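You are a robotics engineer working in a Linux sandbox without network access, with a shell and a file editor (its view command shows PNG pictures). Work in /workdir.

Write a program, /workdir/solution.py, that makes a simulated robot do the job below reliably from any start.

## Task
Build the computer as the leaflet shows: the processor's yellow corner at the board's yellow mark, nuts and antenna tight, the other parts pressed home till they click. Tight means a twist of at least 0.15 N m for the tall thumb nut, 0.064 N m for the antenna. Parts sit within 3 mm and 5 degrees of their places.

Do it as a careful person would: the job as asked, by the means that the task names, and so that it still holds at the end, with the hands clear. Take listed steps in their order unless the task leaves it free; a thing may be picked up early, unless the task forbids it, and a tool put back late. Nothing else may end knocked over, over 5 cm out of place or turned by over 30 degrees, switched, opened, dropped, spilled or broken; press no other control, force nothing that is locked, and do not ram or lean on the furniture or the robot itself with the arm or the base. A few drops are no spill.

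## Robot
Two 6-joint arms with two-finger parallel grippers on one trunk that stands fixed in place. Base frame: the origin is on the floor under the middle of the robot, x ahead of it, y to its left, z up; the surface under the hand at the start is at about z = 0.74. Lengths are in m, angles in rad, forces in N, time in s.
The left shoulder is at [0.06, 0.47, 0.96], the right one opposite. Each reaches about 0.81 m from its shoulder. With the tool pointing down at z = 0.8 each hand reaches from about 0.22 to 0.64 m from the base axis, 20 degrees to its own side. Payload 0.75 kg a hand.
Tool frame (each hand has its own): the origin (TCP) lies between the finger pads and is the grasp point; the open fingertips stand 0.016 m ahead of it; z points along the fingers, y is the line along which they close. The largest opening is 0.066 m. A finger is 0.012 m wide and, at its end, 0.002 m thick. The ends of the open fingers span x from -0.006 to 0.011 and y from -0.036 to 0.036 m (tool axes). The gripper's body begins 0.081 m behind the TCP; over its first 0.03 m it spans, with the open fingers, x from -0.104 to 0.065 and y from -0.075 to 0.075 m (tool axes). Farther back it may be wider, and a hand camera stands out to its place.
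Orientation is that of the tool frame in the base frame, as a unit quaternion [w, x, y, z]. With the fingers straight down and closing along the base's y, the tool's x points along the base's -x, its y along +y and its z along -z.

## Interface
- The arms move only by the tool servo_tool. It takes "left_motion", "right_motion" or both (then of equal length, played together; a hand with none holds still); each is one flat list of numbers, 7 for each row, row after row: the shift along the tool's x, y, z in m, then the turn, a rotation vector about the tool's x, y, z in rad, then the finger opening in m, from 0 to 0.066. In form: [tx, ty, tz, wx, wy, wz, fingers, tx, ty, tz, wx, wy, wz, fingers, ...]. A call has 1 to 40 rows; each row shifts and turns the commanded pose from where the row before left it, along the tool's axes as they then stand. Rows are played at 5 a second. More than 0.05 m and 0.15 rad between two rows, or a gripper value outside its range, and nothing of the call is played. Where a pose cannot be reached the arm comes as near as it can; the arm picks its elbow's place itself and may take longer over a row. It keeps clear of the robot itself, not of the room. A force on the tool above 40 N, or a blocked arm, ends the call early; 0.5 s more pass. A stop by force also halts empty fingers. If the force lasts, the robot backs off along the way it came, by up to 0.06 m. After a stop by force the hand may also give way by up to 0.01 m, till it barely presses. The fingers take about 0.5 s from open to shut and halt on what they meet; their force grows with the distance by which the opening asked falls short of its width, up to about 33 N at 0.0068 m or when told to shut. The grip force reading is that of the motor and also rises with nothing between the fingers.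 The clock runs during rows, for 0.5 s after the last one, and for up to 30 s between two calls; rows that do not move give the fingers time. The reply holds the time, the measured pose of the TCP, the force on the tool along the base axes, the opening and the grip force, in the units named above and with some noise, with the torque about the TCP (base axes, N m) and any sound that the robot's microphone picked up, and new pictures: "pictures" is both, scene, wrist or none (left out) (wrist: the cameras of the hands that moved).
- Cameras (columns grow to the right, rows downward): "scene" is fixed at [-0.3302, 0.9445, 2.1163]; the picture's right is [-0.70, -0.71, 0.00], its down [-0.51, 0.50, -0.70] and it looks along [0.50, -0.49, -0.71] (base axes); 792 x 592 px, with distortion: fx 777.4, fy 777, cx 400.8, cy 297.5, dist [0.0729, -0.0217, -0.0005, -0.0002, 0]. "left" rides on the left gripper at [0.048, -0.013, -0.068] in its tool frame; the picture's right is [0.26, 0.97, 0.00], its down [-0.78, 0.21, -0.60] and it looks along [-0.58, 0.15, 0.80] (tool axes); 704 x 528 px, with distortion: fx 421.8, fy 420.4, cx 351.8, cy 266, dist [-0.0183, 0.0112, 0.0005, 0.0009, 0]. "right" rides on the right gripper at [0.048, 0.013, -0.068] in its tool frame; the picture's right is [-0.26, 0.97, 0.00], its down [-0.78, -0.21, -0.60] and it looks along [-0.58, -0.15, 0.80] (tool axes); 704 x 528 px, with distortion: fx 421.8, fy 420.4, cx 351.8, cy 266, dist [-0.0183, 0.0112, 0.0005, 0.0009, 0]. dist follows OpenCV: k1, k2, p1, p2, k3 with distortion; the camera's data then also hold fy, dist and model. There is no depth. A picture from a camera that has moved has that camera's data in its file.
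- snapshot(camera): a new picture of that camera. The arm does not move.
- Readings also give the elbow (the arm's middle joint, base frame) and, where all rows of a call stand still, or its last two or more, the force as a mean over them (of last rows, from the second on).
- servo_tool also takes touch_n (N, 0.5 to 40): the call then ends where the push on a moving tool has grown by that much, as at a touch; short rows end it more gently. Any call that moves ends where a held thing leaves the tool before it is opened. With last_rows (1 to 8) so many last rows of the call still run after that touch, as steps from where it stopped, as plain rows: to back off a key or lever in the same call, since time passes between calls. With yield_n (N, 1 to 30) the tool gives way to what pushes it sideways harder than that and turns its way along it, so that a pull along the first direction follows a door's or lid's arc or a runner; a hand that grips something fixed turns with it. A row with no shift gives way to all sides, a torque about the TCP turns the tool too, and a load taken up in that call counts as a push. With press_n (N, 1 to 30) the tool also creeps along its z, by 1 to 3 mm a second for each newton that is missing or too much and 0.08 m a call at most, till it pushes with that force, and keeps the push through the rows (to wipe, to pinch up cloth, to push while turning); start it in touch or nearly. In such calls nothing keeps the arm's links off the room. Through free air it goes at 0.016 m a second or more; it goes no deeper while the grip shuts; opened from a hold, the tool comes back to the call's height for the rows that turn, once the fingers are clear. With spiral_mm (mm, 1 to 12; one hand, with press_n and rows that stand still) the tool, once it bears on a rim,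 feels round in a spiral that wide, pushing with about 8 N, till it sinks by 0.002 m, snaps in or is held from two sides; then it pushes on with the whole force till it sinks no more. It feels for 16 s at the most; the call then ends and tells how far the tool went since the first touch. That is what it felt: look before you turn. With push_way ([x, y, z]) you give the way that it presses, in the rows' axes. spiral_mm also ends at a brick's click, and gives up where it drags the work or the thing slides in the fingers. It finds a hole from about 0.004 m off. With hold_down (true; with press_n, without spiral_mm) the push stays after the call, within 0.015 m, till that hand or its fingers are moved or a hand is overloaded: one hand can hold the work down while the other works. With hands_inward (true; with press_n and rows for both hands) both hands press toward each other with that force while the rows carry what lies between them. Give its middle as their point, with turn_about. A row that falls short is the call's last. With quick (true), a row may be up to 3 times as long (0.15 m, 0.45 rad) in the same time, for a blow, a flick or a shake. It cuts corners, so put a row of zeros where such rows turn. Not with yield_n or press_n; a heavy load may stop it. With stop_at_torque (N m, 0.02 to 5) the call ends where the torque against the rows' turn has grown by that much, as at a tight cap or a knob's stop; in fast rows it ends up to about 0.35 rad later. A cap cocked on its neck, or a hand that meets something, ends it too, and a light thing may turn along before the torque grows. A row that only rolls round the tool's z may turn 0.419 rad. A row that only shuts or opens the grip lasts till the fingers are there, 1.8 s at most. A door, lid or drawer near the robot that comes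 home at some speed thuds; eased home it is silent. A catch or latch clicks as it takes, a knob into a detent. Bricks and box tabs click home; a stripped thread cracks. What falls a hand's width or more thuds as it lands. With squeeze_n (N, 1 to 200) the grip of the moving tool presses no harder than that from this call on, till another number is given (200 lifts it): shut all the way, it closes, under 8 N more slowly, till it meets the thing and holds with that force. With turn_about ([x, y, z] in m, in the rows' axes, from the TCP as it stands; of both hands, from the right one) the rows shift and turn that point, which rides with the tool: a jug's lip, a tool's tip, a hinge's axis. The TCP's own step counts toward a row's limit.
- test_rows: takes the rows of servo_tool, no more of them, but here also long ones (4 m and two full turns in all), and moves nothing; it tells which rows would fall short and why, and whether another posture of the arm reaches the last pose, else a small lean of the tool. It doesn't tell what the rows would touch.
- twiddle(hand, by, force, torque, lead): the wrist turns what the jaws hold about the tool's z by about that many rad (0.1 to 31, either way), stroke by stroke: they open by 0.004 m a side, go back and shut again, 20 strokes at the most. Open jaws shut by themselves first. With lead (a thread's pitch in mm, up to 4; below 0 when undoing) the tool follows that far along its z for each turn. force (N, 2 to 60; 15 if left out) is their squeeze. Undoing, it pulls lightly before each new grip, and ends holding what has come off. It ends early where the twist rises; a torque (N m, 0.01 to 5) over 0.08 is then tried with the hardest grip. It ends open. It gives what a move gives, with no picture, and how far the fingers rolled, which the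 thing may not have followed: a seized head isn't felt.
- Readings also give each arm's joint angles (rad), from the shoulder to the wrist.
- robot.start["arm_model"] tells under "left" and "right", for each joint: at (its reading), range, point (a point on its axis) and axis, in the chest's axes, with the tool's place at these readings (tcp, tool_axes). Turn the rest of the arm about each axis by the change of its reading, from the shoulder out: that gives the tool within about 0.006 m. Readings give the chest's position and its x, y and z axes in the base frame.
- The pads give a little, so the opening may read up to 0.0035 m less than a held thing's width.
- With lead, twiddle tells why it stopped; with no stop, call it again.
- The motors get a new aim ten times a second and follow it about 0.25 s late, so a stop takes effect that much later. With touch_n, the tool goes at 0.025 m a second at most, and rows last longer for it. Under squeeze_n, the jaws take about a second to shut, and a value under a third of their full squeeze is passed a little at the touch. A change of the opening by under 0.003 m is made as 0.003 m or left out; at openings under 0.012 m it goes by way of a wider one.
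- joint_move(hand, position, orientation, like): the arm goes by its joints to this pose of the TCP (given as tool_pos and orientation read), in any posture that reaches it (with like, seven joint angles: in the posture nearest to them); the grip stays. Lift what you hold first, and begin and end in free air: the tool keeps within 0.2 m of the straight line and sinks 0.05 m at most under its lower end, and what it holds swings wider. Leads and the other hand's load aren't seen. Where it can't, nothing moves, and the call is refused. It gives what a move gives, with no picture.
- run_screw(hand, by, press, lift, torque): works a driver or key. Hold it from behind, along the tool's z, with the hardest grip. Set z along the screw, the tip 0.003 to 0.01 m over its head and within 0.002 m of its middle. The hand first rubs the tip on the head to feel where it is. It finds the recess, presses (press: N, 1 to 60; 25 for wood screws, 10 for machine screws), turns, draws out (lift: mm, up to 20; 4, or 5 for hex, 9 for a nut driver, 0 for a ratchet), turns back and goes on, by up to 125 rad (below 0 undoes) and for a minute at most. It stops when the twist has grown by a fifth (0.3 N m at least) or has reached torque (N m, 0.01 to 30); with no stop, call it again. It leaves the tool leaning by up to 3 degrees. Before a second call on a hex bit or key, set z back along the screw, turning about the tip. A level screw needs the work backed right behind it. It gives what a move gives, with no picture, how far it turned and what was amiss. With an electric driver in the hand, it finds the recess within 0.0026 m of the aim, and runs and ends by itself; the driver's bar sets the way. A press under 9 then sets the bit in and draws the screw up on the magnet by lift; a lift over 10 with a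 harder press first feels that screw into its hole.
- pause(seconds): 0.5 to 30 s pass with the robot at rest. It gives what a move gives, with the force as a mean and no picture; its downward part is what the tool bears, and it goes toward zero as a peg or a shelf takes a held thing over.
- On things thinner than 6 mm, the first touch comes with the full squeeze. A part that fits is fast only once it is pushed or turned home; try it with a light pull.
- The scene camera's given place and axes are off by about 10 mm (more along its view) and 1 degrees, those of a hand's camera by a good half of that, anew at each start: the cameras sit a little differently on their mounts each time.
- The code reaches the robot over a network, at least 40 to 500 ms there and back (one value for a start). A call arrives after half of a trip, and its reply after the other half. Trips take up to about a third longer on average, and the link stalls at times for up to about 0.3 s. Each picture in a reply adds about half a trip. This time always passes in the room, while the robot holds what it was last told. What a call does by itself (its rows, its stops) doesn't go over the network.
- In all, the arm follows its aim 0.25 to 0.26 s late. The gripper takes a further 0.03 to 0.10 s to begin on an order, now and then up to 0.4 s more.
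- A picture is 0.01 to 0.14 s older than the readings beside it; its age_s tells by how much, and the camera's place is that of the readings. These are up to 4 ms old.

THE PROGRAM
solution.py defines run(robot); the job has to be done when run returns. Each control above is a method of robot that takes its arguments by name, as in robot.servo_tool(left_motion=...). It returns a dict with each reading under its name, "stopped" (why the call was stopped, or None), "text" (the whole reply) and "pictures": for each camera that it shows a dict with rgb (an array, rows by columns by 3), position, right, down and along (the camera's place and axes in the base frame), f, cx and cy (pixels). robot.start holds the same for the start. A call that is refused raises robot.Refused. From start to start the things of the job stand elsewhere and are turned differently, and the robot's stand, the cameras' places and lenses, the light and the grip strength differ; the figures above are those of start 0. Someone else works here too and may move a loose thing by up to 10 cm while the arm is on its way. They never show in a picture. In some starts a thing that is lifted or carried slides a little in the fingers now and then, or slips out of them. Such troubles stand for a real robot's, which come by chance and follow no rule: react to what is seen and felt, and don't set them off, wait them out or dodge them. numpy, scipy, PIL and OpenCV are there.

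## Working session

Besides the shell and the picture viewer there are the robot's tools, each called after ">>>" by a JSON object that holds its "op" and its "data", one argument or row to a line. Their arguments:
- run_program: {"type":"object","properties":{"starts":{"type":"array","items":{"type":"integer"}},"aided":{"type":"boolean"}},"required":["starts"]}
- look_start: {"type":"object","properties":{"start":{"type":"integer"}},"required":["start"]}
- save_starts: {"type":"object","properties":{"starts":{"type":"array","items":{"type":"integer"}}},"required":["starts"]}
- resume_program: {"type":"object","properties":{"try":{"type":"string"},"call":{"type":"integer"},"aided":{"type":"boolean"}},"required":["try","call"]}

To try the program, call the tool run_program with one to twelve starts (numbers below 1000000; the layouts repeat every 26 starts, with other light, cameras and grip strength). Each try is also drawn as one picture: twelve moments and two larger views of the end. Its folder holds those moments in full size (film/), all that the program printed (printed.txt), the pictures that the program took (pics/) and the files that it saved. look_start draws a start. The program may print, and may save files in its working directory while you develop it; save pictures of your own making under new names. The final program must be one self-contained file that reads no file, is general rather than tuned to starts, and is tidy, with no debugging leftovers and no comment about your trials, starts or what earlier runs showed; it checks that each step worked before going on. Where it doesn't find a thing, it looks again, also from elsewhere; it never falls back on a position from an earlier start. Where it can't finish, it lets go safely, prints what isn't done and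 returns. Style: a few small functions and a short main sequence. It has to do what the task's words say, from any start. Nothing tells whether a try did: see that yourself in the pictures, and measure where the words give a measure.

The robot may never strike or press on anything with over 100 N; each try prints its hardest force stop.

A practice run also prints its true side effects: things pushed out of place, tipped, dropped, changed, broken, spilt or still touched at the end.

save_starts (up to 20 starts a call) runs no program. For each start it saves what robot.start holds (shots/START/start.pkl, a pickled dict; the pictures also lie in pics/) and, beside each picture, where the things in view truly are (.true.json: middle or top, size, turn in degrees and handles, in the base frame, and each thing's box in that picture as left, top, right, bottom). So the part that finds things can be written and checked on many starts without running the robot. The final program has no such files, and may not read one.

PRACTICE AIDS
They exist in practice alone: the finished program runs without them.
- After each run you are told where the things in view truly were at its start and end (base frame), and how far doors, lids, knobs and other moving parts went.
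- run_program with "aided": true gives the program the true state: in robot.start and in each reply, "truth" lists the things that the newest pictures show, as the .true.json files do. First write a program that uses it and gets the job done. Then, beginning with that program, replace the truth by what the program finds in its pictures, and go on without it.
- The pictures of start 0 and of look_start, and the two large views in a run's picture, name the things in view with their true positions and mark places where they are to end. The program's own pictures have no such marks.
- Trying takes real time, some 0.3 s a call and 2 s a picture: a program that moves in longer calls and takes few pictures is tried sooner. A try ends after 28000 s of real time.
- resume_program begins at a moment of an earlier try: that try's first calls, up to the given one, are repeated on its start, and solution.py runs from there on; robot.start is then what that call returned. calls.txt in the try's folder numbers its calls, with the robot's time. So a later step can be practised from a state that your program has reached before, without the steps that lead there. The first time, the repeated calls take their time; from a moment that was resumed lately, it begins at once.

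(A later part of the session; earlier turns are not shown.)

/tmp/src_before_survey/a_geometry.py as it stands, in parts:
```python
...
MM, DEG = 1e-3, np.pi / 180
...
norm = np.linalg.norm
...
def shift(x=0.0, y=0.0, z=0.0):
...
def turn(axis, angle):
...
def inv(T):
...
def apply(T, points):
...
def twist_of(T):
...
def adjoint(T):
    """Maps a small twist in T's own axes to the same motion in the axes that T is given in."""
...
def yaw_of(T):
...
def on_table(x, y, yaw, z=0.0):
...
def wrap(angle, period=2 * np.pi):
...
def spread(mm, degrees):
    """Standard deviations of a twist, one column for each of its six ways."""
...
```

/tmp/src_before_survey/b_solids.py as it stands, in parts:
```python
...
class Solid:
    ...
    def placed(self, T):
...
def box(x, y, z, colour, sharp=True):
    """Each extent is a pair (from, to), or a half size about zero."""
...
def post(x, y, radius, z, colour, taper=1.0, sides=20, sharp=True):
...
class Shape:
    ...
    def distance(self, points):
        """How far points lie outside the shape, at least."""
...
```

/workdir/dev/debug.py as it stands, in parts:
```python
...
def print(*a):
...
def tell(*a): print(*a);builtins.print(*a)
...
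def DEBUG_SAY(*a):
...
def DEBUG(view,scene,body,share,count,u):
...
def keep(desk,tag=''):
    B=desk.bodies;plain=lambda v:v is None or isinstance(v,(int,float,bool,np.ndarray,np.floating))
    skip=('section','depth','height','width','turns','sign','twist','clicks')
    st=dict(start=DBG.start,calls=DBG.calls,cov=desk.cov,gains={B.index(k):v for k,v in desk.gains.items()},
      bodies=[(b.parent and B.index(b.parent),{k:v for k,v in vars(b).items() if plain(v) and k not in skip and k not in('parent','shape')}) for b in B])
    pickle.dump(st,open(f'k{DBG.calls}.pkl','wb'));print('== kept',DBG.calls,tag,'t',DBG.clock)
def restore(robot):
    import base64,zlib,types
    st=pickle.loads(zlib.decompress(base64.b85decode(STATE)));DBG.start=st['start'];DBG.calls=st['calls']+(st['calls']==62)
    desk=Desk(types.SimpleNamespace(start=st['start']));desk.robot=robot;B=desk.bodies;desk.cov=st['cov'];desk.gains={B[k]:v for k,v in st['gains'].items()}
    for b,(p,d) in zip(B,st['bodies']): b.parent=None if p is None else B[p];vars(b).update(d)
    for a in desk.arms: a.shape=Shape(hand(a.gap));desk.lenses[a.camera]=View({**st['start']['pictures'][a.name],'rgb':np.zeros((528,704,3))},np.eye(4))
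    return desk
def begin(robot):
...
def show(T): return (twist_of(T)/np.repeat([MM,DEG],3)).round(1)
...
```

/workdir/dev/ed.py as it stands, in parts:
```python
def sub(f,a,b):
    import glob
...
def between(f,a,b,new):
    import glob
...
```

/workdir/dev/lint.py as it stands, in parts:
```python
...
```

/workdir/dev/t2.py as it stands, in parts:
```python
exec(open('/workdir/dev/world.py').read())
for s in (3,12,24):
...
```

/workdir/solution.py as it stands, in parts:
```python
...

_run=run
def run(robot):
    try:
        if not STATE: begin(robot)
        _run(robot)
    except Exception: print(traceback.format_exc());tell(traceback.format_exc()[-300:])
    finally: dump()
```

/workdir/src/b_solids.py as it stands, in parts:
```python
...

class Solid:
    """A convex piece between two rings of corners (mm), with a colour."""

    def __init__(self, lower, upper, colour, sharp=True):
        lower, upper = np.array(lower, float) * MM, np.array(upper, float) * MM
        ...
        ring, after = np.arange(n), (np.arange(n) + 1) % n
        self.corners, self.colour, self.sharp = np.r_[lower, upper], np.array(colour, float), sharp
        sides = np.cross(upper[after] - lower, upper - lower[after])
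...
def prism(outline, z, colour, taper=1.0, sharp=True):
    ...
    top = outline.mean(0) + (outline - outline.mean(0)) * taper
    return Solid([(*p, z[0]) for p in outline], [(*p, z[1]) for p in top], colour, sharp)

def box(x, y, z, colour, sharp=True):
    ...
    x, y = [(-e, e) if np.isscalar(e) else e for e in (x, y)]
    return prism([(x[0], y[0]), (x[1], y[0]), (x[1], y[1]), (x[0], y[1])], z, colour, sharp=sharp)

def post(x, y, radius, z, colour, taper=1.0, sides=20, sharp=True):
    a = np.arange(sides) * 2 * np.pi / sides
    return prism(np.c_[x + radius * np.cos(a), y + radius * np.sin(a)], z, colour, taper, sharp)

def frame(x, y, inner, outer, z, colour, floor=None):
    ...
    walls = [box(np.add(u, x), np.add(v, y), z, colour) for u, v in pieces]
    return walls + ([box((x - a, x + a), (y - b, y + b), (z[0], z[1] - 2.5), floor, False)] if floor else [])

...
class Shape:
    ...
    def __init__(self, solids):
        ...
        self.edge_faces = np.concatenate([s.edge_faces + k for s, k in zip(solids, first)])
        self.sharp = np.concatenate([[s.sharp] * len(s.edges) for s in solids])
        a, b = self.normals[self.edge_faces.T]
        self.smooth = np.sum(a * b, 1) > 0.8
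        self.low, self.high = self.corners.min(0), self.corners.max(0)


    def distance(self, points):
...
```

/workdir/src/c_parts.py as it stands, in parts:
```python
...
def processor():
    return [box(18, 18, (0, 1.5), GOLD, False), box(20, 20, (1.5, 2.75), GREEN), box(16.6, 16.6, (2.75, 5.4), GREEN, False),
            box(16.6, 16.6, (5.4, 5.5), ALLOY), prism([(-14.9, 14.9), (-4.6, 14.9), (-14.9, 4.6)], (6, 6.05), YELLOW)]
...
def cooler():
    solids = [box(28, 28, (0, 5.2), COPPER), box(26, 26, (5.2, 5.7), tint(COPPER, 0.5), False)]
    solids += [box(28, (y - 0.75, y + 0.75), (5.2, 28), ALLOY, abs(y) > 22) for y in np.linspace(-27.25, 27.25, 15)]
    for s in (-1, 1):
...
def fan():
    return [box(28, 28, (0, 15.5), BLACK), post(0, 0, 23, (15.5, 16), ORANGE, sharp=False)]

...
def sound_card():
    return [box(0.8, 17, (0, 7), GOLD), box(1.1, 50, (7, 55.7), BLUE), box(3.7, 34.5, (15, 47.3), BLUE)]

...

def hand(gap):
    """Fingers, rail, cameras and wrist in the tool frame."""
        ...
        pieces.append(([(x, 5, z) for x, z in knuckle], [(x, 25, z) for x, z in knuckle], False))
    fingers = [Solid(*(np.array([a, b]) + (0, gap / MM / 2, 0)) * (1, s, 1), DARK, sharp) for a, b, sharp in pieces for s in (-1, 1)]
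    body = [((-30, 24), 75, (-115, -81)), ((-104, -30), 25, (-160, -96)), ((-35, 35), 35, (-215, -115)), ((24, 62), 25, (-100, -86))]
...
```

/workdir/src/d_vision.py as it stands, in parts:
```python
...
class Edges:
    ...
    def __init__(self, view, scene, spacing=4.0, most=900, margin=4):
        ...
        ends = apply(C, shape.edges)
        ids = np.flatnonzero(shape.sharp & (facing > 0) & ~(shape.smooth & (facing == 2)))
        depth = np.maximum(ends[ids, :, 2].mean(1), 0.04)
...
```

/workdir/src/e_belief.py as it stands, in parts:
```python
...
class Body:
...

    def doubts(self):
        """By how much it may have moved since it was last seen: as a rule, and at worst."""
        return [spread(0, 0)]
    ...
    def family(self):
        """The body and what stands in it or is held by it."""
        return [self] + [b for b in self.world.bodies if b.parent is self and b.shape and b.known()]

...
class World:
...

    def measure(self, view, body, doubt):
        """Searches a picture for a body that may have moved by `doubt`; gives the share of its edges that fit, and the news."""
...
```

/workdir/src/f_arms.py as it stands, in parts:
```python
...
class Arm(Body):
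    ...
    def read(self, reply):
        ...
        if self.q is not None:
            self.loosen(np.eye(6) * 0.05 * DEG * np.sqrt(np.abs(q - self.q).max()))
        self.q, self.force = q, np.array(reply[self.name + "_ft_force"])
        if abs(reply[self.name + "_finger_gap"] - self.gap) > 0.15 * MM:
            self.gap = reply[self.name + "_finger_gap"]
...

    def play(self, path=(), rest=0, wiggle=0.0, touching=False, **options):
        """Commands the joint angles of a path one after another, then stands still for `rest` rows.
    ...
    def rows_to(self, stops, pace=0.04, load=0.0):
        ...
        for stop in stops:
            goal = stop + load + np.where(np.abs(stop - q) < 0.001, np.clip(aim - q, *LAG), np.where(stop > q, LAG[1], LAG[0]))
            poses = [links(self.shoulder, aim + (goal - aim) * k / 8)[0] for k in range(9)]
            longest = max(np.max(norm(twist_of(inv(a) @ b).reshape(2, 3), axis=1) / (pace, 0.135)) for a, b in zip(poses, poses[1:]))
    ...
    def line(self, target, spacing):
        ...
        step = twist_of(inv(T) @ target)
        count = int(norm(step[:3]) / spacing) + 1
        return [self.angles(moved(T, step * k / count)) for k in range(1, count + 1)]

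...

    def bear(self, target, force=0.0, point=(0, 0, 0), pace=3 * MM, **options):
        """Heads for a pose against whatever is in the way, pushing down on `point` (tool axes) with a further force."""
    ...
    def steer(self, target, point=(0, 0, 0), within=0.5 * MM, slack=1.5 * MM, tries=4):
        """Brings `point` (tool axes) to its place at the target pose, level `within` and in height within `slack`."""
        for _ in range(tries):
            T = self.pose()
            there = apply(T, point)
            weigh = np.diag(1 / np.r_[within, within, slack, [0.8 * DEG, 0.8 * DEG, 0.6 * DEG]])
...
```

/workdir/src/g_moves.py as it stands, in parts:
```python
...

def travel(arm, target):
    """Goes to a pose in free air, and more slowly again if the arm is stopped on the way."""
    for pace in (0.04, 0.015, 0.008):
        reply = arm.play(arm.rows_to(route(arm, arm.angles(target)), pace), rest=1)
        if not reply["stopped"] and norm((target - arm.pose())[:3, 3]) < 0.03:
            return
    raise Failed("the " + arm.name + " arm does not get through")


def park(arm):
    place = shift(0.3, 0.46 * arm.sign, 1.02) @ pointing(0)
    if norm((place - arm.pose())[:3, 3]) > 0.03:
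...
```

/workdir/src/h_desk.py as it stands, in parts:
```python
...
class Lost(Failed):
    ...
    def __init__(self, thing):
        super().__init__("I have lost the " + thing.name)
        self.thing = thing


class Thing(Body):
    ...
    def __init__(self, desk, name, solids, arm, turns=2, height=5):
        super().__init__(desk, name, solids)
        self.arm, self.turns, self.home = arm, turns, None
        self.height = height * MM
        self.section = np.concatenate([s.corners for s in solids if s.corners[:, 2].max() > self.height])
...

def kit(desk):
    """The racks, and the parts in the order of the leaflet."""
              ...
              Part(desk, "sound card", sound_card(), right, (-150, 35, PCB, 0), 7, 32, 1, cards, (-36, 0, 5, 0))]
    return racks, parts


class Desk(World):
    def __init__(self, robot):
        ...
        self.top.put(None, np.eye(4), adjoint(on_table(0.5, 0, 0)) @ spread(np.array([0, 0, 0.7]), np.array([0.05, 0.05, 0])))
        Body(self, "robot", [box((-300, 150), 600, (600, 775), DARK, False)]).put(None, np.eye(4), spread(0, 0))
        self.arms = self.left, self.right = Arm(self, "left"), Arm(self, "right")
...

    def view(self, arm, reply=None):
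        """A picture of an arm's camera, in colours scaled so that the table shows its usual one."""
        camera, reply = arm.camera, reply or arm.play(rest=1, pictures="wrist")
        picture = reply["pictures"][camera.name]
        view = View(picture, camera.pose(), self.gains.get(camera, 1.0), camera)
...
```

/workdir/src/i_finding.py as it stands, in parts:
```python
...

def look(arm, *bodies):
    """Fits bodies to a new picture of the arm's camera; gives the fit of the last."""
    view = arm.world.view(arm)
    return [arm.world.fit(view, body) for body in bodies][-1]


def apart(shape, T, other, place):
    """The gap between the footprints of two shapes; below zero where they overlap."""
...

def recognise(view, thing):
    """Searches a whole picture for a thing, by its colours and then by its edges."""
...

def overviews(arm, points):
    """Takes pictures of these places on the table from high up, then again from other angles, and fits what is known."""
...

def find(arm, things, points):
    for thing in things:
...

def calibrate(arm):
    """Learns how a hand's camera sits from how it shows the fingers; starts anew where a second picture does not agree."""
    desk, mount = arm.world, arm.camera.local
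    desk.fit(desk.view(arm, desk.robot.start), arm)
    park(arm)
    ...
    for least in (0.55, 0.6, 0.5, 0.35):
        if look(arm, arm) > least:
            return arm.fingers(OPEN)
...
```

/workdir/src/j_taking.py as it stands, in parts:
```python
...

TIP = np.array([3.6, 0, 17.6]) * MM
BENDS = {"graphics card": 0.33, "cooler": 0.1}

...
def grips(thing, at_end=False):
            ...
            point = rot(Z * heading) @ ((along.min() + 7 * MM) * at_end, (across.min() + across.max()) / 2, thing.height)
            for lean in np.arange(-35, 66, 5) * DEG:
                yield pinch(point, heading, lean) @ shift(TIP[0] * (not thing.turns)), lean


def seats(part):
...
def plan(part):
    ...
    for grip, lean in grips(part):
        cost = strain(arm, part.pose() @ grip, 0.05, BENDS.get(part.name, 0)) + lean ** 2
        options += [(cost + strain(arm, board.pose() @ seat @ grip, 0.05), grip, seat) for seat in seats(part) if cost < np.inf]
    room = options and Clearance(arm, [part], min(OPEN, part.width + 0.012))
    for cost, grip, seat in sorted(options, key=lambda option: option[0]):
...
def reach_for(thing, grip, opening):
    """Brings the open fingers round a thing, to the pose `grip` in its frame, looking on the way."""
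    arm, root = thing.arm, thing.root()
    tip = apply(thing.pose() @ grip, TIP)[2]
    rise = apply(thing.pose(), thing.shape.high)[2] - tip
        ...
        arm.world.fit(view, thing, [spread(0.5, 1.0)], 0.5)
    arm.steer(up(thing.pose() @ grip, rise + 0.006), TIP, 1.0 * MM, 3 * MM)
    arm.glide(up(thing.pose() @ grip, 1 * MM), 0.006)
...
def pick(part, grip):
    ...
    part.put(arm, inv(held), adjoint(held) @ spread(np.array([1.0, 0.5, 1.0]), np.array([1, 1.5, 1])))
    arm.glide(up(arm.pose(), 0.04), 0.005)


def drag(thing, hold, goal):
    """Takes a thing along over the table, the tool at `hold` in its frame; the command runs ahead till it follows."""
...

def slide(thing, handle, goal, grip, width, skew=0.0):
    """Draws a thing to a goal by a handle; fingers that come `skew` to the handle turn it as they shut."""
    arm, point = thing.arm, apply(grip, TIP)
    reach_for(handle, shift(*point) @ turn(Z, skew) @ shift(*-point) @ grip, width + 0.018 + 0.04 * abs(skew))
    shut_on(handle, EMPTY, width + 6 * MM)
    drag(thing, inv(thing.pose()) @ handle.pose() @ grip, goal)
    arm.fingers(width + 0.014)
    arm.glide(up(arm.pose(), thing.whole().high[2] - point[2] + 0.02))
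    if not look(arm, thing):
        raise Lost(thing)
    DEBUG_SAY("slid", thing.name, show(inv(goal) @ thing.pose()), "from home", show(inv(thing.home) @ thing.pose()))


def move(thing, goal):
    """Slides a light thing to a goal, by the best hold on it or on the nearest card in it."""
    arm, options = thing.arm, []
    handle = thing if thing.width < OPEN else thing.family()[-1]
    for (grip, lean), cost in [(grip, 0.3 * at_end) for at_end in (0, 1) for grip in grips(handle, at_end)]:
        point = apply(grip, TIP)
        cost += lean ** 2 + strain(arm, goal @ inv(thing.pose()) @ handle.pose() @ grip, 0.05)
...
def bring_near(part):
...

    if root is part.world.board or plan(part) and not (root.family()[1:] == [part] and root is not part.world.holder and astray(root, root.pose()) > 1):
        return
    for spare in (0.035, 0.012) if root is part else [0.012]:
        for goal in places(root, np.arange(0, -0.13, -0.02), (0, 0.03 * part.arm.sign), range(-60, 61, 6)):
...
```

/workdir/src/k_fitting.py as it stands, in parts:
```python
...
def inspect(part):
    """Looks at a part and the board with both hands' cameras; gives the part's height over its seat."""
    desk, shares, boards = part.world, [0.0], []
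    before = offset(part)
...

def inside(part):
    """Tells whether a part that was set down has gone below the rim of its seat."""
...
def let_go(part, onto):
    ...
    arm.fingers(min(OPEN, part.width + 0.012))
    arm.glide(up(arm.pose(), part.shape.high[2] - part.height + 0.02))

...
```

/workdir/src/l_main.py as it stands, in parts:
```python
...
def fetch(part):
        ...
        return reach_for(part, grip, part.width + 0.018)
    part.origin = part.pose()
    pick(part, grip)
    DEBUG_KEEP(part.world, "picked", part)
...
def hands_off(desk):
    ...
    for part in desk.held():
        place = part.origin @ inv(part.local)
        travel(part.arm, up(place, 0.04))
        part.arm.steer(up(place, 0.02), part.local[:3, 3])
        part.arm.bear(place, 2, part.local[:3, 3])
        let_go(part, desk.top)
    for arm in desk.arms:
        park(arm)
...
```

```bash
cd /workdir && cp -r src /tmp/src_035 && cat > /tmp/e1.py <<'EOF'
exec(open('/workdir/dev/ed.py').read())
import re,glob
# ---- B: three-valued edges
f=glob.glob('/workdir/src/b_*')[0];s=open(f).read()
s=s.replace('''class Solid:
    """A convex piece between two rings of corners (mm), with a colour."""
''','''DULL, OUTLINED, SHARP = range(3)


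class Solid:
    """A convex piece between two rings of corners (mm), with a colour. Pictures show none of its edges, its outline or all."""
''').replace('sharp=True','look=SHARP').replace('sharp=sharp','look=look').replace('colour, sharp)','colour, look)').replace('taper, sharp)','taper, look)')
s=s.replace('self.corners, self.colour, self.sharp = np.r_[lower, upper], np.array(colour, float), sharp','self.corners, self.colour, self.look = np.r_[lower, upper], np.array(colour, float), look')
s=s.replace('floor, False)]','floor, DULL)]')
s=s.replace('''        self.sharp = np.concatenate([[s.sharp] * len(s.edges) for s in solids])
        a, b = self.normals[self.edge_faces.T]
        self.smooth = np.sum(a * b, 1) > 0.8
        self.low, self.high = self.corners.min(0), self.corners.max(0)

''','''        a, b = self.normals[self.edge_faces.T]
        self.looks = np.minimum(np.concatenate([[s.look] * len(s.edges) for s in solids]), np.where(np.sum(a * b, 1) > 0.8, OUTLINED, SHARP))
        self.low, self.high = self.corners.min(0), self.corners.max(0)
''')
open(f,'w').write(s)
f=glob.glob('/workdir/src/c_*')[0];s=open(f).read()
s=s.replace('sharp=False','look=DULL').replace(', False)',', DULL)').replace('ALLOY, abs(y) > 22)','ALLOY, SHARP if abs(y) > 22 else DULL)').replace(', True)',', SHARP)').replace('DARK, sharp) for a, b, sharp in','DARK, look) for a, b, look in')
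s=s.replace('box(1.1, 50, (7, 55.7), BLUE), box(3.7, 34.5, (15, 47.3), BLUE)]','box(1.1, 50, (7, 55.7), BLUE, OUTLINED), box(3.7, 34.5, (9.5, 47.3), BLUE, OUTLINED)]')
open(f,'w').write(s)
sub('d','np.flatnonzero(shape.sharp & (facing > 0) & ~(shape.smooth & (facing == 2)))','np.flatnonzero((facing > 0) & (facing <= shape.looks))')
# ---- A: joint fits
sub('e','if b.parent is self and b.shape and b.known()]','if b.parent is self and b.shape and b.local is not None]')
between('e','    def measure(',None,'''    def estimate(self):
        return self.cov.copy(), [dict(vars(b)) for b in self.bodies]

    def restore(self, estimate):
        self.cov = estimate[0].copy()
        for body, state in zip(self.bodies, estimate[1]):
            vars(body).update(state)

    def measure(self, view, body, least):
        """Searches a picture for a body; gives the share of its edges that fit, and learns from them if it is at least `least`."""
        view.T, T = view.camera.pose(), body.pose()
        scene = [(body.whole(), T)] + self.scene(body.family())
        J = body.jacobian() - adjoint(inv(T) @ view.T) @ view.camera.jacobian()
        freedom = np.linalg.cholesky(J @ self.cov @ J.T + spread(0.1, 0.04) ** 2)
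        scene[0] = (scene[0][0], search(view, scene, freedom))
        share, count, u, left = refine(view, scene, freedom, T)
        DEBUG(view, scene, body, share, count, u)
        share *= count >= 20 and norm(u) < 6
        if share >= least:
            gain = np.linalg.solve(freedom, J @ self.cov).T
            self.cov = self.cov - gain @ (np.eye(6) - left) @ gain.T
            for b in self.bodies:
                if b.local is not None:
                    b.correct(gain[b.slots] @ u)
        return share

    def fit(self, body, *views, doubts=None, least=0.35):
        """Fits a body to pictures of one moment, allowing for the least doubt that explains them; gives the best share, or 0."""
        before = after = self.estimate()
        best = [0.0]
        for doubt in doubts or body.doubts():
            if np.mean(best) < 0.65:
                body.loosen(doubt)
                shares = [self.measure(view, body, least) for view in views]
                if max(shares) >= least and np.mean(shares) > 1.15 * np.mean(best):
                    best, after = shares, self.estimate()
                self.restore(before)
        self.restore(after)
        return max(best)
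''')
# ---- arms
sub('f','''            self.loosen(np.eye(6) * 0.05 * DEG * np.sqrt(np.abs(q - self.q).max()))
''','''            self.loosen(np.eye(6) * 0.05 * DEG * np.sqrt(np.abs(q - self.q).max()))
            self.lag = self.lag + self.q - q
''')
sub('f','''            goal = stop + load + np.where(np.abs(stop - q) < 0.001, np.clip(aim - q, *LAG), np.where(stop > q, LAG[1], LAG[0]))
''','''            lag = np.where(np.abs(stop - q) < 0.001, np.clip(aim - q, *LAG), np.where(stop > q, LAG[1], LAG[0]))
            goal = np.clip(stop + load + lag, *LIMITS)
''')
sub('f','''        count = int(norm(step[:3]) / spacing) + 1
''','''        count = int(max(norm(step[:3]), norm(step[3:]) / 7) / spacing) + 1
''')
sub('f','''    def play(self''','''    def at(self, T, distance, angle):
        step = twist_of(inv(self.pose()) @ T)
        return norm(step[:3]) < distance and norm(step[3:]) < angle

    def play(self''')
sub('f','''    def bear(self''','''    def haul(self, target, spacing=0.021):
        """Takes a load along a straight line; the command runs ahead by as much as the arm has fallen behind."""
        stops, load = self.line(target, spacing), np.zeros(6)
        for stop in stops + stops[-1:] * 3:
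            if self.play(self.rows_to([stop], 0.005, load), rest=1, touching=True)["stopped"] or self.gap < EMPTY or self.at(target, 0.005, 0.06):
                break
            load += stop - self.q
            st("haul", self)

    def bear(self''')
sub('f','''        for _ in range(tries):
            T = self.pose()
''','''        if not self.reaches(target, -0.15):
            raise Failed("the " + self.name + " arm does not reach its aim")
        if not self.at(target, 0.015, 0.2):
            self.glide(target, 0.006)
        for _ in range(tries):
            T = self.pose()
''')
between('g','def travel(','def park(','''def travel(arm, target):
    """Goes to a pose in free air: slowly with a load at arm's length, and more slowly again if the arm is stopped on the way."""
    laden = len(arm.family()) > 1 and min(arm.q[2], arm.angles(target)[2]) < 1.15
    for pace in (0.015, 0.008, 0.005) if laden else (0.04, 0.015, 0.008):
        arm.play(arm.rows_to(route(arm, arm.angles(target)), pace), rest=1)
        if arm.at(target, 0.03, 0.15):
            return
    raise Failed("the " + arm.name + " arm does not get through")


''')
sub('c','def hand(gap):','''def trunk():
    """The room that the robot keeps its hands out of."""
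    return [box((-300, 160), 600, (600, 810), DARK, DULL)] + [post(60, y, 115, (810, 1000), DARK, sides=12, look=DULL) for y in (-470, 470)]


def hand(gap):''')
# ---- desk
sub('h','Body(self, "robot", [box((-300, 150), 600, (600, 775), DARK, False)])','Body(self, "robot", trunk())')
sub('h','        self.thing = thing\n','        self.thing = thing.guises[0]\n')
sub('h','''        self.arm, self.turns, self.home = arm, turns, None
''','''        self.arm, self.turns, self.home, self.guises = arm, turns, None, [self]
''')
sub('h','''    def doubts(self):
        if self.parent is self.arm:''','''    def top(self):
        """The height of its highest point, or of what stands in it."""
        return apply(self.pose(), self.whole().corners)[:, 2].max()

    def doubts(self):
        if self.parent is self.arm:''')
sub('h','''def kit(desk):''','''class Fallen(Thing):
    """Stands in for a part for as long as that lies on its side, at the pose `lie`."""

    def __init__(self, part, lie):
        super().__init__(part.world, part.name, [solid.placed(lie) for solid in part.shape.solids], part.arm, 1, 3)
        self.part, self.lie, self.guises = part, lie, part.guises
        self.guises.append(self)

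    def known(self):
        return self.part.parent is self and super().known()

    def put(self, parent, local, doubt):
        super().put(parent, local, doubt)
        self.part.put(self, self.lie, spread(0.1, 0.1))


def kit(desk):''')
sub('h','''    return racks, parts
''','''    for part in parts[2:4]:
        Fallen(part, shift(z=11.1 * MM) @ turn(Y, 81.3 * DEG) @ shift(z=-34.6 * MM))
    return racks, parts
''')
sub('h','''    def view(self, arm, reply=None):
        """A picture of an arm's camera, in colours scaled so that the table shows its usual one."""
        camera, reply = arm.camera, reply or arm.play(rest=1, pictures="wrist")
''','''    def views(self, *arms):
        """New pictures of these arms' cameras."""
        reply = self.call("servo_tool", pictures="wrist", **{arm.name + "_motion": [0.0] * 6 + [arm.grip] for arm in arms})
        return [self.view(arm.camera, reply) for arm in arms]

    def view(self, camera, reply):
        """A camera's picture, in colours scaled so that the table shows its usual one."""
''')
# ---- finding
between('i','def look(','def apart(','''def sight(thing):
    """Fits a thing, and what it stands in, to a new picture of its arm's camera."""
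    desk, root = thing.world, thing.root()
    view, = desk.views(thing.arm)
    share = desk.fit(root, view)
    if thing is not root:
        share += desk.fit(thing, view, doubts=thing.doubts()[:1 + int(share < 0.5)], least=0.5)
    if not share:
        raise Lost(root)


''')
between('i','def recognise(','def overviews(','''def guesses(view, thing):
    """Where a thing's colours show on the table: the guise, its parent and pose, the doubt of that, and how well the colours fit."""
    desk, scene = thing.world, thing.world.scene()
    for guise in thing.guises:
        shape, view.T = guise.whole(), view.camera.pose()
        for score, T in spot(view, shape, np.arange(0, 360 / (guise.turns or 360), 15) * DEG, scene, 4):
            shown, whole = Edges(view, [(shape, T)] + scene), Edges(view, [(shape, T)], margin=-300)
            if score > 0.5 and elbow_room(guise, T) > -0.012 and shown.count > 0.7 * whole.count:
                yield guise, desk.top, T, planar(30 if thing is desk.board else 8, 8), score


def recognise(view, thing, haunts=()):
    """Searches a picture for a thing, at its haunts and wherever its colours show, and takes the place where its edges fit best."""
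    desk, best = thing.world, 1.25
    before = after = desk.estimate()
    for guise, parent, local, doubt, score in [*[(thing, *haunt, 0.62) for haunt in haunts], *guesses(view, thing)]:
        guise.put(parent, local, doubt)
        share = desk.measure(view, guise, 0.55)
        DEBUG_SAY("recognise", thing.name, guise is thing, parent.name, share, float(score), local[:2, 3], round(yaw_of(local) / DEG))
        if share >= 0.55 and share + score > best:
            guise.home = guise.pose()
            best, after = share + score, desk.estimate()
        desk.restore(before)
    desk.restore(after)
    if thing.known() and thing in (desk.chip, desk.chip_stand):
        thing.put(thing.parent, thing.local @ yellow_corner(view, desk.chip), planar(8, 8) if thing.parent is desk.top else spread(2, 3))
        desk.fit(thing, view)
        thing.home = thing.pose()


''')
sub('i','''                view = arm.world.view(arm)
                for thing in arm.world.standing():
                    arm.world.fit(view, thing, [planar(0.4, 0.2)], 0.55)
''','''                view, = arm.world.views(arm)
                for thing in arm.world.standing():
                    arm.world.fit(thing, view, doubts=[planar(0.4, 0.2)], least=0.55)
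''')
between('i','def find(arm','def calibrate(','''def find(arm, things, points, haunts=()):
    for thing in things:
        thing.put(arm.world.top, None, spread(0, 0))
    for view in overviews(arm, points):
        for thing in things:
            if not thing.known():
                recognise(view, thing, haunts)
        if all(thing.known() for thing in things):
            return
    raise Hopeless("I cannot find the " + ", ".join(thing.name for thing in things if not thing.known()))


def find_again(thing):
    """Searches round a thing's last place. A dropped part may be back where it was, or on the board; a moved rack's home moves along."""
    desk, last, home, haunts = thing.world, thing.pose(), thing.home, []
    arm, (x, y) = desk.other(thing.arm) if len(thing.arm.family()) > 1 else thing.arm, last[:2, 3]
    if isinstance(thing, Part) and thing.origin:
        below = inv(desk.board.pose()) @ on_table(x, y, yaw_of(last), (PCB + 4) * MM)
        haunts = [(*thing.origin, spread(3, 5)), (desk.board, thing.seat, spread(3, 5))]
        haunts += [(desk.board, below, spread(8, 8))] * bool(desk.board.shape.distance(below[None, :3, 3]) < 0.015)
    find(arm, [thing], [(x, y), (x - 0.08, y + 0.05), (x + 0.06, y - 0.05)], haunts)
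    if not isinstance(thing, Part):
        thing.home = thing.local @ inv(last) @ home


''')
sub('i','desk.fit(desk.view(arm, desk.robot.start), arm)','desk.fit(arm, desk.view(arm.camera, desk.robot.start))')
sub('i','if look(arm, arm) > least:','if desk.fit(arm, *desk.views(arm)) > least:')
# ---- taking
sub('j','''            for lean in np.arange(-35, 66, 5) * DEG:
                yield pinch(point, heading, lean) @ shift(TIP[0] * (not thing.turns)), lean
''','''            for lean in np.arange(-35, 66, 5) * DEG:
                on_axis = shift(z=thing.height + PAD) @ pointing(heading, lean) @ shift(z=PAD - TIP[2])
                yield pinch(point, heading, lean) if thing.turns else on_axis, lean
''')
sub('j','TIP = np.array([3.6, 0, 17.6]) * MM\n','TIP, PAD = np.array([3.6, 0, 17.6]) * MM, 7.6 * MM\n')
sub('j','''        cost = strain(arm, part.pose() @ grip, 0.05, BENDS.get(part.name, 0)) + lean ** 2
        options += [(cost + strain(arm, board.pose() @ seat @ grip, 0.05), grip, seat) for seat in seats(part) if cost < np.inf]
''','''        T = part.pose() @ grip
        cost = strain(arm, T, 0.05, BENDS.get(part.name, 0)) + (lean ** 2 + np.arccos(np.clip(-T[2, 2], -1, 1)) ** 2) / 2
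        if cost < np.inf and abs(T[2, 1]) < 0.3 and T[2, 2] < -0.3:
            options += [(cost + strain(arm, board.pose() @ seat @ grip, 0.05), grip, seat) for seat in seats(part)]
''')
between('j','''    arm, root = thing.arm, thing.root()
''','''    arm.steer(up(thing.pose() @ grip, rise''','''    arm, tip = thing.arm, apply(thing.pose() @ grip, TIP)[2]
    rise = apply(thing.pose(), thing.shape.corners)[:, 2].max() - tip
    arm.grip = OPEN
    travel(arm, up(thing.pose() @ grip, thing.root().top() - tip + 0.03))
    sight(thing)
    arm.grip = min(OPEN, opening)
    arm.glide(up(thing.pose() @ grip, rise + 0.008))
    sight(thing)
''')
sub('j','    arm.glide(up(arm.pose(), 0.04), 0.005)\n','    arm.haul(up(arm.pose(), 0.04))\n')
between('j','def drag(','def move(','''def slide(thing, handle, goal, grip, width, skew=0.0):
    """Draws a thing to a goal by a handle; fingers that come `skew` to the handle turn it as they shut."""
    arm, point = thing.arm, apply(grip, TIP)
    reach_for(handle, shift(*point) @ turn(Z, skew) @ shift(*-point) @ grip, width + 0.018 + 0.04 * abs(skew))
    shut_on(handle, EMPTY, width + 6 * MM)
    hold = inv(thing.pose()) @ handle.pose() @ grip
    arm.haul(goal @ hold)
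    arm.bear(arm.pose())
    there = arm.pose() @ inv(hold)
    thing.put(thing.world.top, on_table(*there[:2, 3], yaw_of(there)), planar(4, 3))
    arm.fingers(width + 0.014)
    arm.glide(up(arm.pose(), thing.top() - apply(arm.pose(), TIP)[2] + 0.02))
    sight(thing)
    DEBUG_SAY("slid", thing.name, show(inv(goal) @ thing.pose()), "from home", show(inv(thing.home) @ thing.pose()))
    if norm((goal - thing.pose())[:2, 3]) > 0.02:
        raise Failed("the " + thing.name + " has not come along")


''')
# ---- fitting
between('k','    desk, shares, boards = ','def inside(','''    desk = part.world
    before = offset(part)
    views = desk.views(*[arm for arm in (desk.other(part.arm), part.arm) if arm is part.arm or norm((arm.pose() - part.pose())[:3, 3]) < 0.3])
    if not desk.fit(desk.board, *views):
        raise Lost(desk.board)
    share = desk.fit(part, *views)
    DEBUG_SEEN(part, part.seat, before, share)
    if not share:
        raise Failed("I have lost sight of the " + part.name)
    return offset(part)[2, 3]


''')
sub('k','    arm.glide(up(arm.pose(), part.shape.high[2] - part.height + 0.02))','    arm.glide(up(arm.pose(), part.top() - apply(arm.pose(), TIP)[2] + 0.02))')
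sub('l','    part.origin = part.pose()\n','    part.origin = part.parent, part.local\n')
sub('l','        place = part.origin @ inv(part.local)\n','        parent, local = part.origin\n        place = parent.pose() @ local @ inv(part.local)\n')
sub('l','        let_go(part, desk.top)\n','        let_go(part, parent)\n')
EOF
python3 /tmp/e1.py && python3 dev/make.py && python3 dev/lint.py; grep -n "sharp\|look(" src/*; cat dev/world.py dev/dry.py dev/fake.py dev/refit2.py dev/t3.sh
```

```text
undefined top self
"desks laid out as the 26 layouts, for planning checks"
import pickle,types,os,sys
src=''.join(open('/workdir/src/'+f).read() for f in sorted(os.listdir('/workdir/src')) if f.endswith('.py'))
a=src.index('# ----');exec(src[:a]+open('/workdir/dev/debug.py').read()+src[a:]);DBG.say=False
LAY=pickle.load(open('/workdir/dev/lay.pkl','rb'));LAY[24]['board']=on_table(.575,.14,0)
def make(s):
    desk=Desk(types.SimpleNamespace(start=pickle.load(open(f'/workdir/shots/{s}/start.pkl','rb'))));P=desk.parts
    for b,k in zip(desk.racks+[P[1],P[2],P[3],P[4],P[12],desk.board],'proc memory drive holder cards cooler nut0 nut1 fan sink board'.split()): b.put(desk.top,LAY[s][k],planar(1,1));b.home=LAY[s][k]
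    for a in desk.arms: a.q=a.angles(shift(0.3,0.46*a.sign,1.02)@pointing(0))
    return desk
import sys,pickle,runpy,os
class Rob:
    def __init__(s): s.start=pickle.load(open('/workdir/shots/%s/start.pkl'%(sys.argv[1] if len(sys.argv)>1 else 0),'rb'))
    def __getattr__(s,n): return lambda **k: s.start if n!='test_rows' else 0
os.chdir('/tmp');runpy.run_path('/workdir/solution.py')['run'](Rob())
"a crude stand-in robot for checks of syntax and planning: perfect kinematics, start pictures, every fit succeeds"
import sys,pickle,os,json,numpy as np
n=sys.argv[1] if len(sys.argv)>1 else 0
os.makedirs('/tmp/w',exist_ok=True);os.chdir('/tmp/w')
g={'__name__':'sol'};exec(compile(open('/workdir/solution.py').read(),'solution.py','exec'),g)
class Rob:
    Refused=RuntimeError
    def __init__(s):
        s.start=pickle.load(open(f'/workdir/shots/{n}/start.pkl','rb'));s.start['truth']=json.load(open(f'/workdir/shots/{n}/pics/000_scene.true.json'))['things'];s.r=dict(s.start,text='');s.T={}
    def sync(s):
        for a in s.desk.arms:
            if a.name not in s.T: s.T[a.name]=[g['links'](a.shoulder,a.q+a.lag)[0],a.q];s.r[a.name+'_finger_gap']=a.gap
    def servo_tool(s,**k):
        s.sync()
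        for a in s.desk.arms:
            T,q=s.T[a.name]
            for row in np.reshape(k.get(a.name+'_motion',[]),(-1,7)):
                assert np.linalg.norm(row[:3])<=.05 and np.linalg.norm(row[3:6])<=(.419 if np.linalg.norm(row[3:5])<1e-9 else .15),row
                T=g['moved'](T,row[:6]);c=g['joints'](a.shoulder,T);q=np.clip(q,c-g['LAG'][1],c-g['LAG'][0])
                if c[2]<.3: print('FAKE: stretched',a.name,c.round(2))
                near=min(s.desk.parts,key=lambda p:np.linalg.norm(p.pose()[:3,3]-T[:3,3]) if p.known() else 9)
                s.r[a.name+'_finger_gap']=row[6] or near.width
            s.T[a.name]=[T,q];s.r[a.name+'_joint angles']=np.insert(q*np.where([1,0,0,1,0,1],-a.sign,1),2,0);s.r[a.name+'_tool_pos']=g['links'](a.shoulder,q)[0][:3,3]
        return dict(s.r,text='heard: fake click',left_torque=[0,0,.4],right_torque=[0,0,.4],stopped='torque' if 'stop_at_torque' in k else None)
    def __getattr__(s,n): return lambda **k: s.servo_tool()
rob=Rob();real=g['World'].fit;init=g['Desk'].__init__
def patched(s,r): init(s,r);rob.desk=s
g['Desk'].__init__=patched
g['World'].fit=lambda s,v,b,*a,**k: 1.0
g['run'](rob)
"helpers: refit a model on the pictures of runs (dir given)"
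import glob,json
exec(open('/workdir/dev/mpart.py').read())
def views(run,start,name,calls=None,cam=None):
    d=f'/workdir/runs/{run:03d}_start{start}';D=pickle.load(open(d+'/log.pkl','rb'));out=[]
    for side in ('left','right'):
        if cam and cam!=side: continue
        ls=[l for l in D['log'] if l['args'].get('pictures')=='wrist' and side+'_motion' in l['args']]
        fs=sorted(glob.glob(f'{d}/pics/*_{side}.png'),key=lambda f:int(f.split('/')[-1].split('_')[0]))[-len(ls):] if ls else []
        for l,f in zip(ls,fs):
            fit=[x for x in D['fits'] if x['n']==l['n'] and x['cam']==side]
            mine=[x for x in fit if x['name']==name]
            if not mine or (calls and l['n'] not in calls): continue
            p=json.load(open(f[:-3]+'json'));p['rgb']=cv2.imread(f)[...,::-1]
            ks=glob.glob(d+'/k*.pkl');g=pickle.load(open(ks[0],'rb'))['gains'];g=g[sorted(g)[side=='right']]
            v=View(p,mine[0]['T'],g);v.T0=mine[0]['B'];v.n=l['n'];v.q=mine[0]['share'];v.side=side;v.file=f
            mount=inv(toolT(l['r'],side))@camT(p)
            v.extra=[(Shape(hand(l['r'][side+'_finger_gap']+.002)),v.T@inv(mount))];v.fits={x['name']:v.T@inv(x['T'])@x['B'] for x in fit};out.append(v)
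    return out
cd /workdir; python3 dev/t.py 0 1 2 3 4 5 6 7 8 9 10 11 12 > /tmp/a.txt 2>&1 & python3 dev/t.py 13 14 15 16 17 18 19 20 21 22 23 24 25 > /tmp/b.txt 2>&1; wait; cat /tmp/a.txt /tmp/b.txt | sed 's/  */ /g;s/ \.//g;s/ ln[0-9]* sk[-0-9]* p\[[^]]*\]//g'
```

```bash
cd /workdir && cat > /tmp/e2.py <<'EOF'
exec(open('/workdir/dev/ed.py').read())
import glob
for f in glob.glob('/workdir/src/*.py'):
    s=open(f).read();s=s.replace('def top(self)','def summit(self)').replace('.top()','.summit()');open(f,'w').write(s)
between('j','    if root is part.world.board or plan(part)','    for spare in','''    last = root in part.world.racks and root is not part.world.holder and root.family()[1:] == [part]
    if root is part.world.board or plan(part) and not (last and astray(root, root.pose()) > 1):
        return
''')
s=open('/workdir/dev/debug.py').read()
s=s.replace("""desk.cov=st['cov'];""","""desk.cov=np.pad(st['cov'],(0,len(desk.cov)-len(st['cov'])));""")
s=s.replace("""    pickle.dump(st,open(f'k""","""    for b,(p,d) in zip(B,st['bodies']):
        if getattr(b,'origin',None): d['origin']=(B.index(b.origin[0]),b.origin[1])
    pickle.dump(st,open(f'k""")
s=s.replace("""    for a in desk.arms: a.shape""","""    for b in desk.parts:
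        if b.origin is not None: b.origin=(B[b.origin[0]],b.origin[1]) if isinstance(b.origin,tuple) else (desk.top,b.origin)
    for a in desk.arms: a.shape""")
s=s.replace("'turns','sign',","'turns','sign','lie',")
open('/workdir/dev/debug.py','w').write(s)
s=open('/workdir/dev/fake.py').read();s=s.replace("lambda s,v,b,*a,**k: 1.0","lambda s,*a,**k: 1.0");open('/workdir/dev/fake.py','w').write(s)
EOF
python3 /tmp/e2.py; python3 dev/make.py && python3 dev/lint.py
cat > dev/plans.py <<'EOF'
"offline plan check over layouts"
import sys
exec(open('/workdir/dev/world.py').read())
def slide(thing,handle,goal,grip,width,skew=0.):
    out.append('[%s %d %s]'%(thing.name[:6],norm((goal-thing.home)[:2,3])*1e3,round(wrap(yaw_of(goal)-yaw_of(thing.home))/DEG)));thing.put(thing.world.top,goal,planar(1,1))
def park(arm): pass
import builtins
for s in map(int,sys.argv[1:]):
    desk=make(s);out=[]
    try: draw_board(desk)
    except Failed as e: out.append('FAIL '+str(e))
    for p in desk.parts:
        try:
            bring_near(p);f=plan(p)
            if not f: out.append('NOPLAN '+p.name)
            else: out.append('%d'%round(np.arccos(-f[0][2,2])/DEG));p.seat=f[1]
        except Failed as e: out.append('FAIL '+str(e))
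        p.put(desk.board,p.seat,spread(1,1))
    builtins.print(s,*out,'| astray',[round(float(astray(r,r.pose())),1) for r in desk.racks])
EOF
nproc; (cd /tmp; python3 /workdir/dev/plans.py 0 1 2 3 4 5 6 7 8 9 10 11 12 > /tmp/a.txt 2>&1 & python3 /workdir/dev/plans.py 13 14 15 16 17 18 19 20 21 22 23 24 25 > /tmp/b.txt 2>&1; wait; cat /tmp/a.txt /tmp/b.txt)
```

```text
2
0 [board 180 0] 30 40 15 0 15 15 0 20 0 25 15 0 10 0 [card r 40 -18] 40 30 | astray [0.0, 0.0, 0.0, 0.0, 0.9]
1 [board 140 0] 25 20 10 5 15 5 0 5 0 30 25 5 10 0 [card r 20 -12] 45 35 | astray [0.0, 0.0, 0.0, 0.0, 0.5]
2 [holder 27 0] [board 171 0] 20 35 10 10 40 15 0 15 0 25 20 5 10 0 [card r 20 -18] 45 35 | astray [0.0, 0.0, 0.0, 0.6, 0.7]
3 [holder 27 12] [board 170 0] 15 [cooler 40 24] 40 15 5 25 20 5 25 0 5 0 5 0 0 [card r 40 -18] 25 20 | astray [0.0, 0.0, 0.0, 0.6, 0.9]
4 [board 130 0] 40 25 15 5 15 10 0 20 0 20 15 5 10 0 45 30 | astray [0.0, 0.0, 0.0, 0.0, 0.0]
5 [board 180 0] 20 20 10 0 25 15 0 20 0 5 0 5 0 0 [card r 40 -36] 25 [card r 20 0] 10 | astray [0.0, 0.0, 0.0, 0.0, 0.4]
6 [board 180 0] 25 15 15 0 10 20 5 25 0 5 5 5 0 0 [card r 20 -12] 30 15 | astray [0.0, 0.0, 0.0, 0.0, 0.5]
7 [board 130 0] 35 30 15 0 35 10 5 15 5 20 15 0 0 0 [card r 60 -30] 35 [card r 20 -18] 30 | astray [0.0, 0.0, 0.0, 0.0, 0.7]
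8 [holder 16 0] [board 140 0] 40 25 5 5 15 10 10 15 10 30 20 10 15 5 [card r 50 -36] 45 [card r 36 -18] 35 | astray [0.0, 0.0, 0.0, 0.4, 0.8]
9 [board 180 0] 40 55 15 0 20 15 5 20 5 25 15 5 10 0 [card r 40 -24] 40 30 | astray [0.0, 0.0, 0.0, 0.0, 1.0]
10 [holder 36 0] [board 171 0] 25 10 10 0 15 0 5 0 5 30 20 5 10 5 [card r 20 -12] 40 35 | astray [0.0, 0.0, 0.0, 0.8, 0.5]
11 [holder 16 0] [board 180 0] 15 15 15 0 25 20 0 20 0 5 0 0 5 0 [card r 20 -18] 30 20 | astray [0.0, 0.0, 0.0, 0.4, 0.7]
12 [board 130 0] 15 [cooler 40 -18] 35 15 5 25 15 5 20 5 20 15 5 5 0 [card r 20 -6] 40 30 | astray [0.0, 0.0, 0.0, 0.0, 0.4]
13 [holder 31 -12] [board 202 0] 30 35 15 10 40 15 0 20 5 15 10 0 0 0 [card r 40 -18] 35 25 | astray [0.0, 0.0, 0.0, 0.7, 0.9]
14 [holder 50 -12] [board 152 -10] 15 35 10 0 15 10 0 15 0 10 5 0 0 5 [card r 40 -36] 30 [card r 20 -12] 25 | astray [0.0, 0.0, 0.0, 1.1, 0.5]
15 [board 229 0] 25 25 15 5 45 15 5 25 5 15 15 5 0 0 [card r 29 -48] 60 [card r 36 -24] 30 | astray [0.0, 0.0, 0.0, 0.0, 1.0]
16 [board 140 0] 50 25 0 5 25 5 0 5 0 35 25 5 15 0 [card r 20 -12] 45 35 | astray [0.0, 0.0, 0.0, 0.0, 0.5]
17 [holder 23 12] [board 120 0] 10 50 15 10 20 20 10 20 5 25 20 5 15 0 [card r 20 -18] 40 30 | astray [0.0, 0.0, 0.0, 0.6, 0.7]
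18 [holder 12 0] [board 180 0] 25 30 15 10 30 15 0 15 0 20 15 5 5 0 [card r 20 -18] 45 30 | astray [0.0, 0.0, 0.0, 0.3, 0.7]
19 [board 130 0] 10 20 10 0 15 10 5 10 5 30 25 5 15 0 [card r 20 -18] 45 35 | astray [0.0, 0.0, 0.0, 0.0, 0.7]
20 [holder 44 -12] [board 120 0] 20 45 15 10 40 15 0 20 0 20 15 5 5 0 [card r 20 -18] 40 30 | astray [0.0, 0.0, 0.0, 1.0, 0.7]
21 [board 130 0] 25 25 10 0 15 15 0 20 0 20 15 0 5 0 [card r 36 -24] 40 30 | astray [0.0, 0.0, 0.0, 0.0, 1.0]
22 [holder 16 0] [board 140 0] 30 20 10 5 45 10 5 10 5 35 25 5 15 5 [card r 20 -6] 50 35 | astray [0.0, 0.0, 0.0, 0.4, 0.4]
23 [holder 27 12] [board 202 -5] 20 20 20 5 40 15 0 20 0 10 10 0 0 0 [card r 59 -30] 40 [card r 40 -18] 30 | astray [0.0, 0.0, 0.0, 0.6, 0.9]
24 [holder 21 0] [board 130 0] 20 [cooler 40 -18] 35 10 5 30 5 0 10 0 35 25 10 20 5 [card r 20 -12] 45 35 | astray [0.0, 0.0, 0.0, 0.5, 0.5]
25 [holder 20 12] [board 140 0] 40 30 10 5 25 5 0 5 0 30 20 10 15 5 [card r 40 -30] 45 [card r 20 -12] 35 | astray [0.0, 0.0, 0.0, 0.5, 0.5]
```

```bash
cd /workdir && for s in 46 39 33 40 75; do echo "== $s"; grep "== kept" runs/035_start$s/say.txt | awk '{printf "%s:%s-%s ", $3,$4,$5}'; echo; done; grep "== kept" runs/034_start49/say.txt | awk '{printf "%s:%s-%s ", $3,$4,$5}'
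```

```text
== 46
46:surveyed-t 94:drawn-t 107:picked-processor 135:placed-processor 152:picked-cooler 186:placed-cooler 190:mishap-t 237:picked-thumb 345:placed-thumb 359:picked-fan 387:placed-fan 399:picked-white 426:placed-white 441:picked-white 469:placed-white 485:picked-red 507:placed-red 519:picked-red 548:placed-red 564:picked-drive 598:placed-drive 616:picked-drive 644:placed-drive 648:mishap-t 658:mishap-t 668:mishap-t 678:mishap-t 688:mishap-t 698:mishap-t 722:picked-heat 751:placed-heat 766:picked-antenna 830:placed-antenna 865:picked-graphics 895:placed-graphics 909:picked-sound 957:placed-sound 
== 39
42:surveyed-t 86:drawn-t 101:picked-processor 122:placed-processor 135:picked-cooler 166:placed-cooler 184:picked-thumb 299:mishap-t 349:placed-thumb 362:picked-thumb 467:placed-thumb 483:picked-fan 511:placed-fan 529:picked-white 555:placed-white 570:picked-white 614:placed-white 630:picked-red 660:placed-red 676:picked-red 703:placed-red 718:picked-drive 751:placed-drive 770:picked-drive 804:placed-drive 822:picked-flash 852:placed-flash 867:picked-heat 871:mishap-t 902:placed-heat 918:picked-antenna 984:placed-antenna 1019:picked-graphics 1052:placed-graphics 1070:picked-sound 1074:mishap-t 1172:mishap-t 1181:mishap-t 1193:mishap-t 1205:mishap-t 1217:mishap-t 
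== 33
44:surveyed-t 68:drawn-t 81:picked-processor 109:placed-processor 123:picked-cooler 151:placed-cooler 163:picked-thumb 249:placed-thumb 262:picked-thumb 362:placed-thumb 375:picked-fan 402:placed-fan 416:picked-white 444:placed-white 458:picked-white 485:placed-white 502:picked-red 530:placed-red 546:picked-red 574:placed-red 588:picked-drive 621:placed-drive 636:picked-drive 671:placed-drive 686:picked-flash 717:placed-flash 731:picked-heat 759:placed-heat 776:picked-antenna 841:placed-antenna 866:mishap-t 878:mishap-t 897:picked-graphics 926:placed-graphics 930:mishap-t 957:mishap-t 965:mishap-t 971:mishap-t 977:mishap-t 983:mishap-t 
== 40
40:surveyed-t 81:drawn-t 99:picked-processor 124:placed-processor 141:picked-cooler 175:placed-cooler 190:picked-thumb 225:mishap-t 255:mishap-t 283:mishap-t 314:mishap-t 344:mishap-t 375:mishap-t 397:picked-thumb 431:mishap-t 522:mishap-t 605:placed-thumb 618:picked-fan 646:placed-fan 650:mishap-t 674:picked-white 704:placed-white 720:picked-white 748:placed-white 763:picked-red 790:placed-red 807:picked-red 835:placed-red 849:picked-drive 879:placed-drive 894:picked-drive 928:placed-drive 945:picked-flash 989:placed-flash 1006:picked-heat 1034:placed-heat 1049:picked-antenna 1125:placed-antenna 1161:picked-graphics 1190:placed-graphics 1226:picked-sound 1256:placed-sound 
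== 75
46:surveyed-t 86:drawn-t 102:picked-processor 130:placed-processor 144:picked-cooler 173:placed-cooler 191:picked-thumb 297:placed-thumb 312:picked-thumb 408:placed-thumb 424:picked-fan 449:placed-fan 463:picked-white 491:placed-white 504:picked-white 530:placed-white 545:picked-red 573:placed-red 587:picked-red 616:placed-red 631:picked-drive 721:placed-drive 736:picked-drive 785:placed-drive 800:picked-flash 830:placed-flash 843:picked-heat 869:placed-heat 884:picked-antenna 952:placed-antenna 986:picked-graphics 989:mishap-t 1024:placed-graphics 1028:mishap-t 
40:surveyed-t 87:drawn-t 104:picked-processor 149:placed-processor 167:picked-cooler 195:placed-cooler 206:picked-thumb 305:placed-thumb 307:mishap-t 
```

```bash
cd /workdir && cat > dev/make.py <<'EOF'
"make.py [experiment.py ...] [state.pkl ...]: writes solution.py from src, the debug hooks and an experiment"
import sys,os,base64,zlib
src=''.join(open('/workdir/src/'+f).read() for f in sorted(os.listdir('/workdir/src')) if f.endswith('.py'))
a=src.index('# ----')
src=src[:a]+open('/workdir/dev/debug.py').read()+src[a:]+'\nSTATE=[]\n'
for f in sys.argv[1:]: src+='\nSTATE+=[%r]\n'%base64.b85encode(zlib.compress(open(f,'rb').read())) if f.endswith('.pkl') else '\n'+open(f).read()
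src+='''
_run=run
def run(robot):
    try:
        if not STATE: begin(robot)
        _run(robot)
    except Exception: print(traceback.format_exc());tell(traceback.format_exc()[-300:])
    finally: dump()
'''
open('/workdir/solution.py','w').write(src)
EOF
python3 - <<'EOF'
s=open('/workdir/dev/debug.py').read()
s=s.replace("st=pickle.loads(zlib.decompress(base64.b85decode(STATE)));","""now=np.abs([np.array(robot.start[a+'_joint angles'])[[0,1,3,4,5,6]] for a in ('left','right')])
    st=min([pickle.loads(zlib.decompress(base64.b85decode(x))) for x in STATE],key=lambda st:norm(now-np.abs([d['q'] for p,d in st['bodies'] if 'q' in d])))
    """)
open('/workdir/dev/debug.py','w').write(s)
EOF
python3 dev/make.py dev/xb.py runs/035_start46/k186.pkl runs/034_start49/k305.pkl runs/035_start75/k952.pkl runs/035_start39/k1052.pkl runs/035_start33/k841.pkl && python3 dev/lint.py; ls -la solution.py
```

```text
-rw-r--r-- 1 agent agent 866526 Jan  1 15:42 solution.py
```

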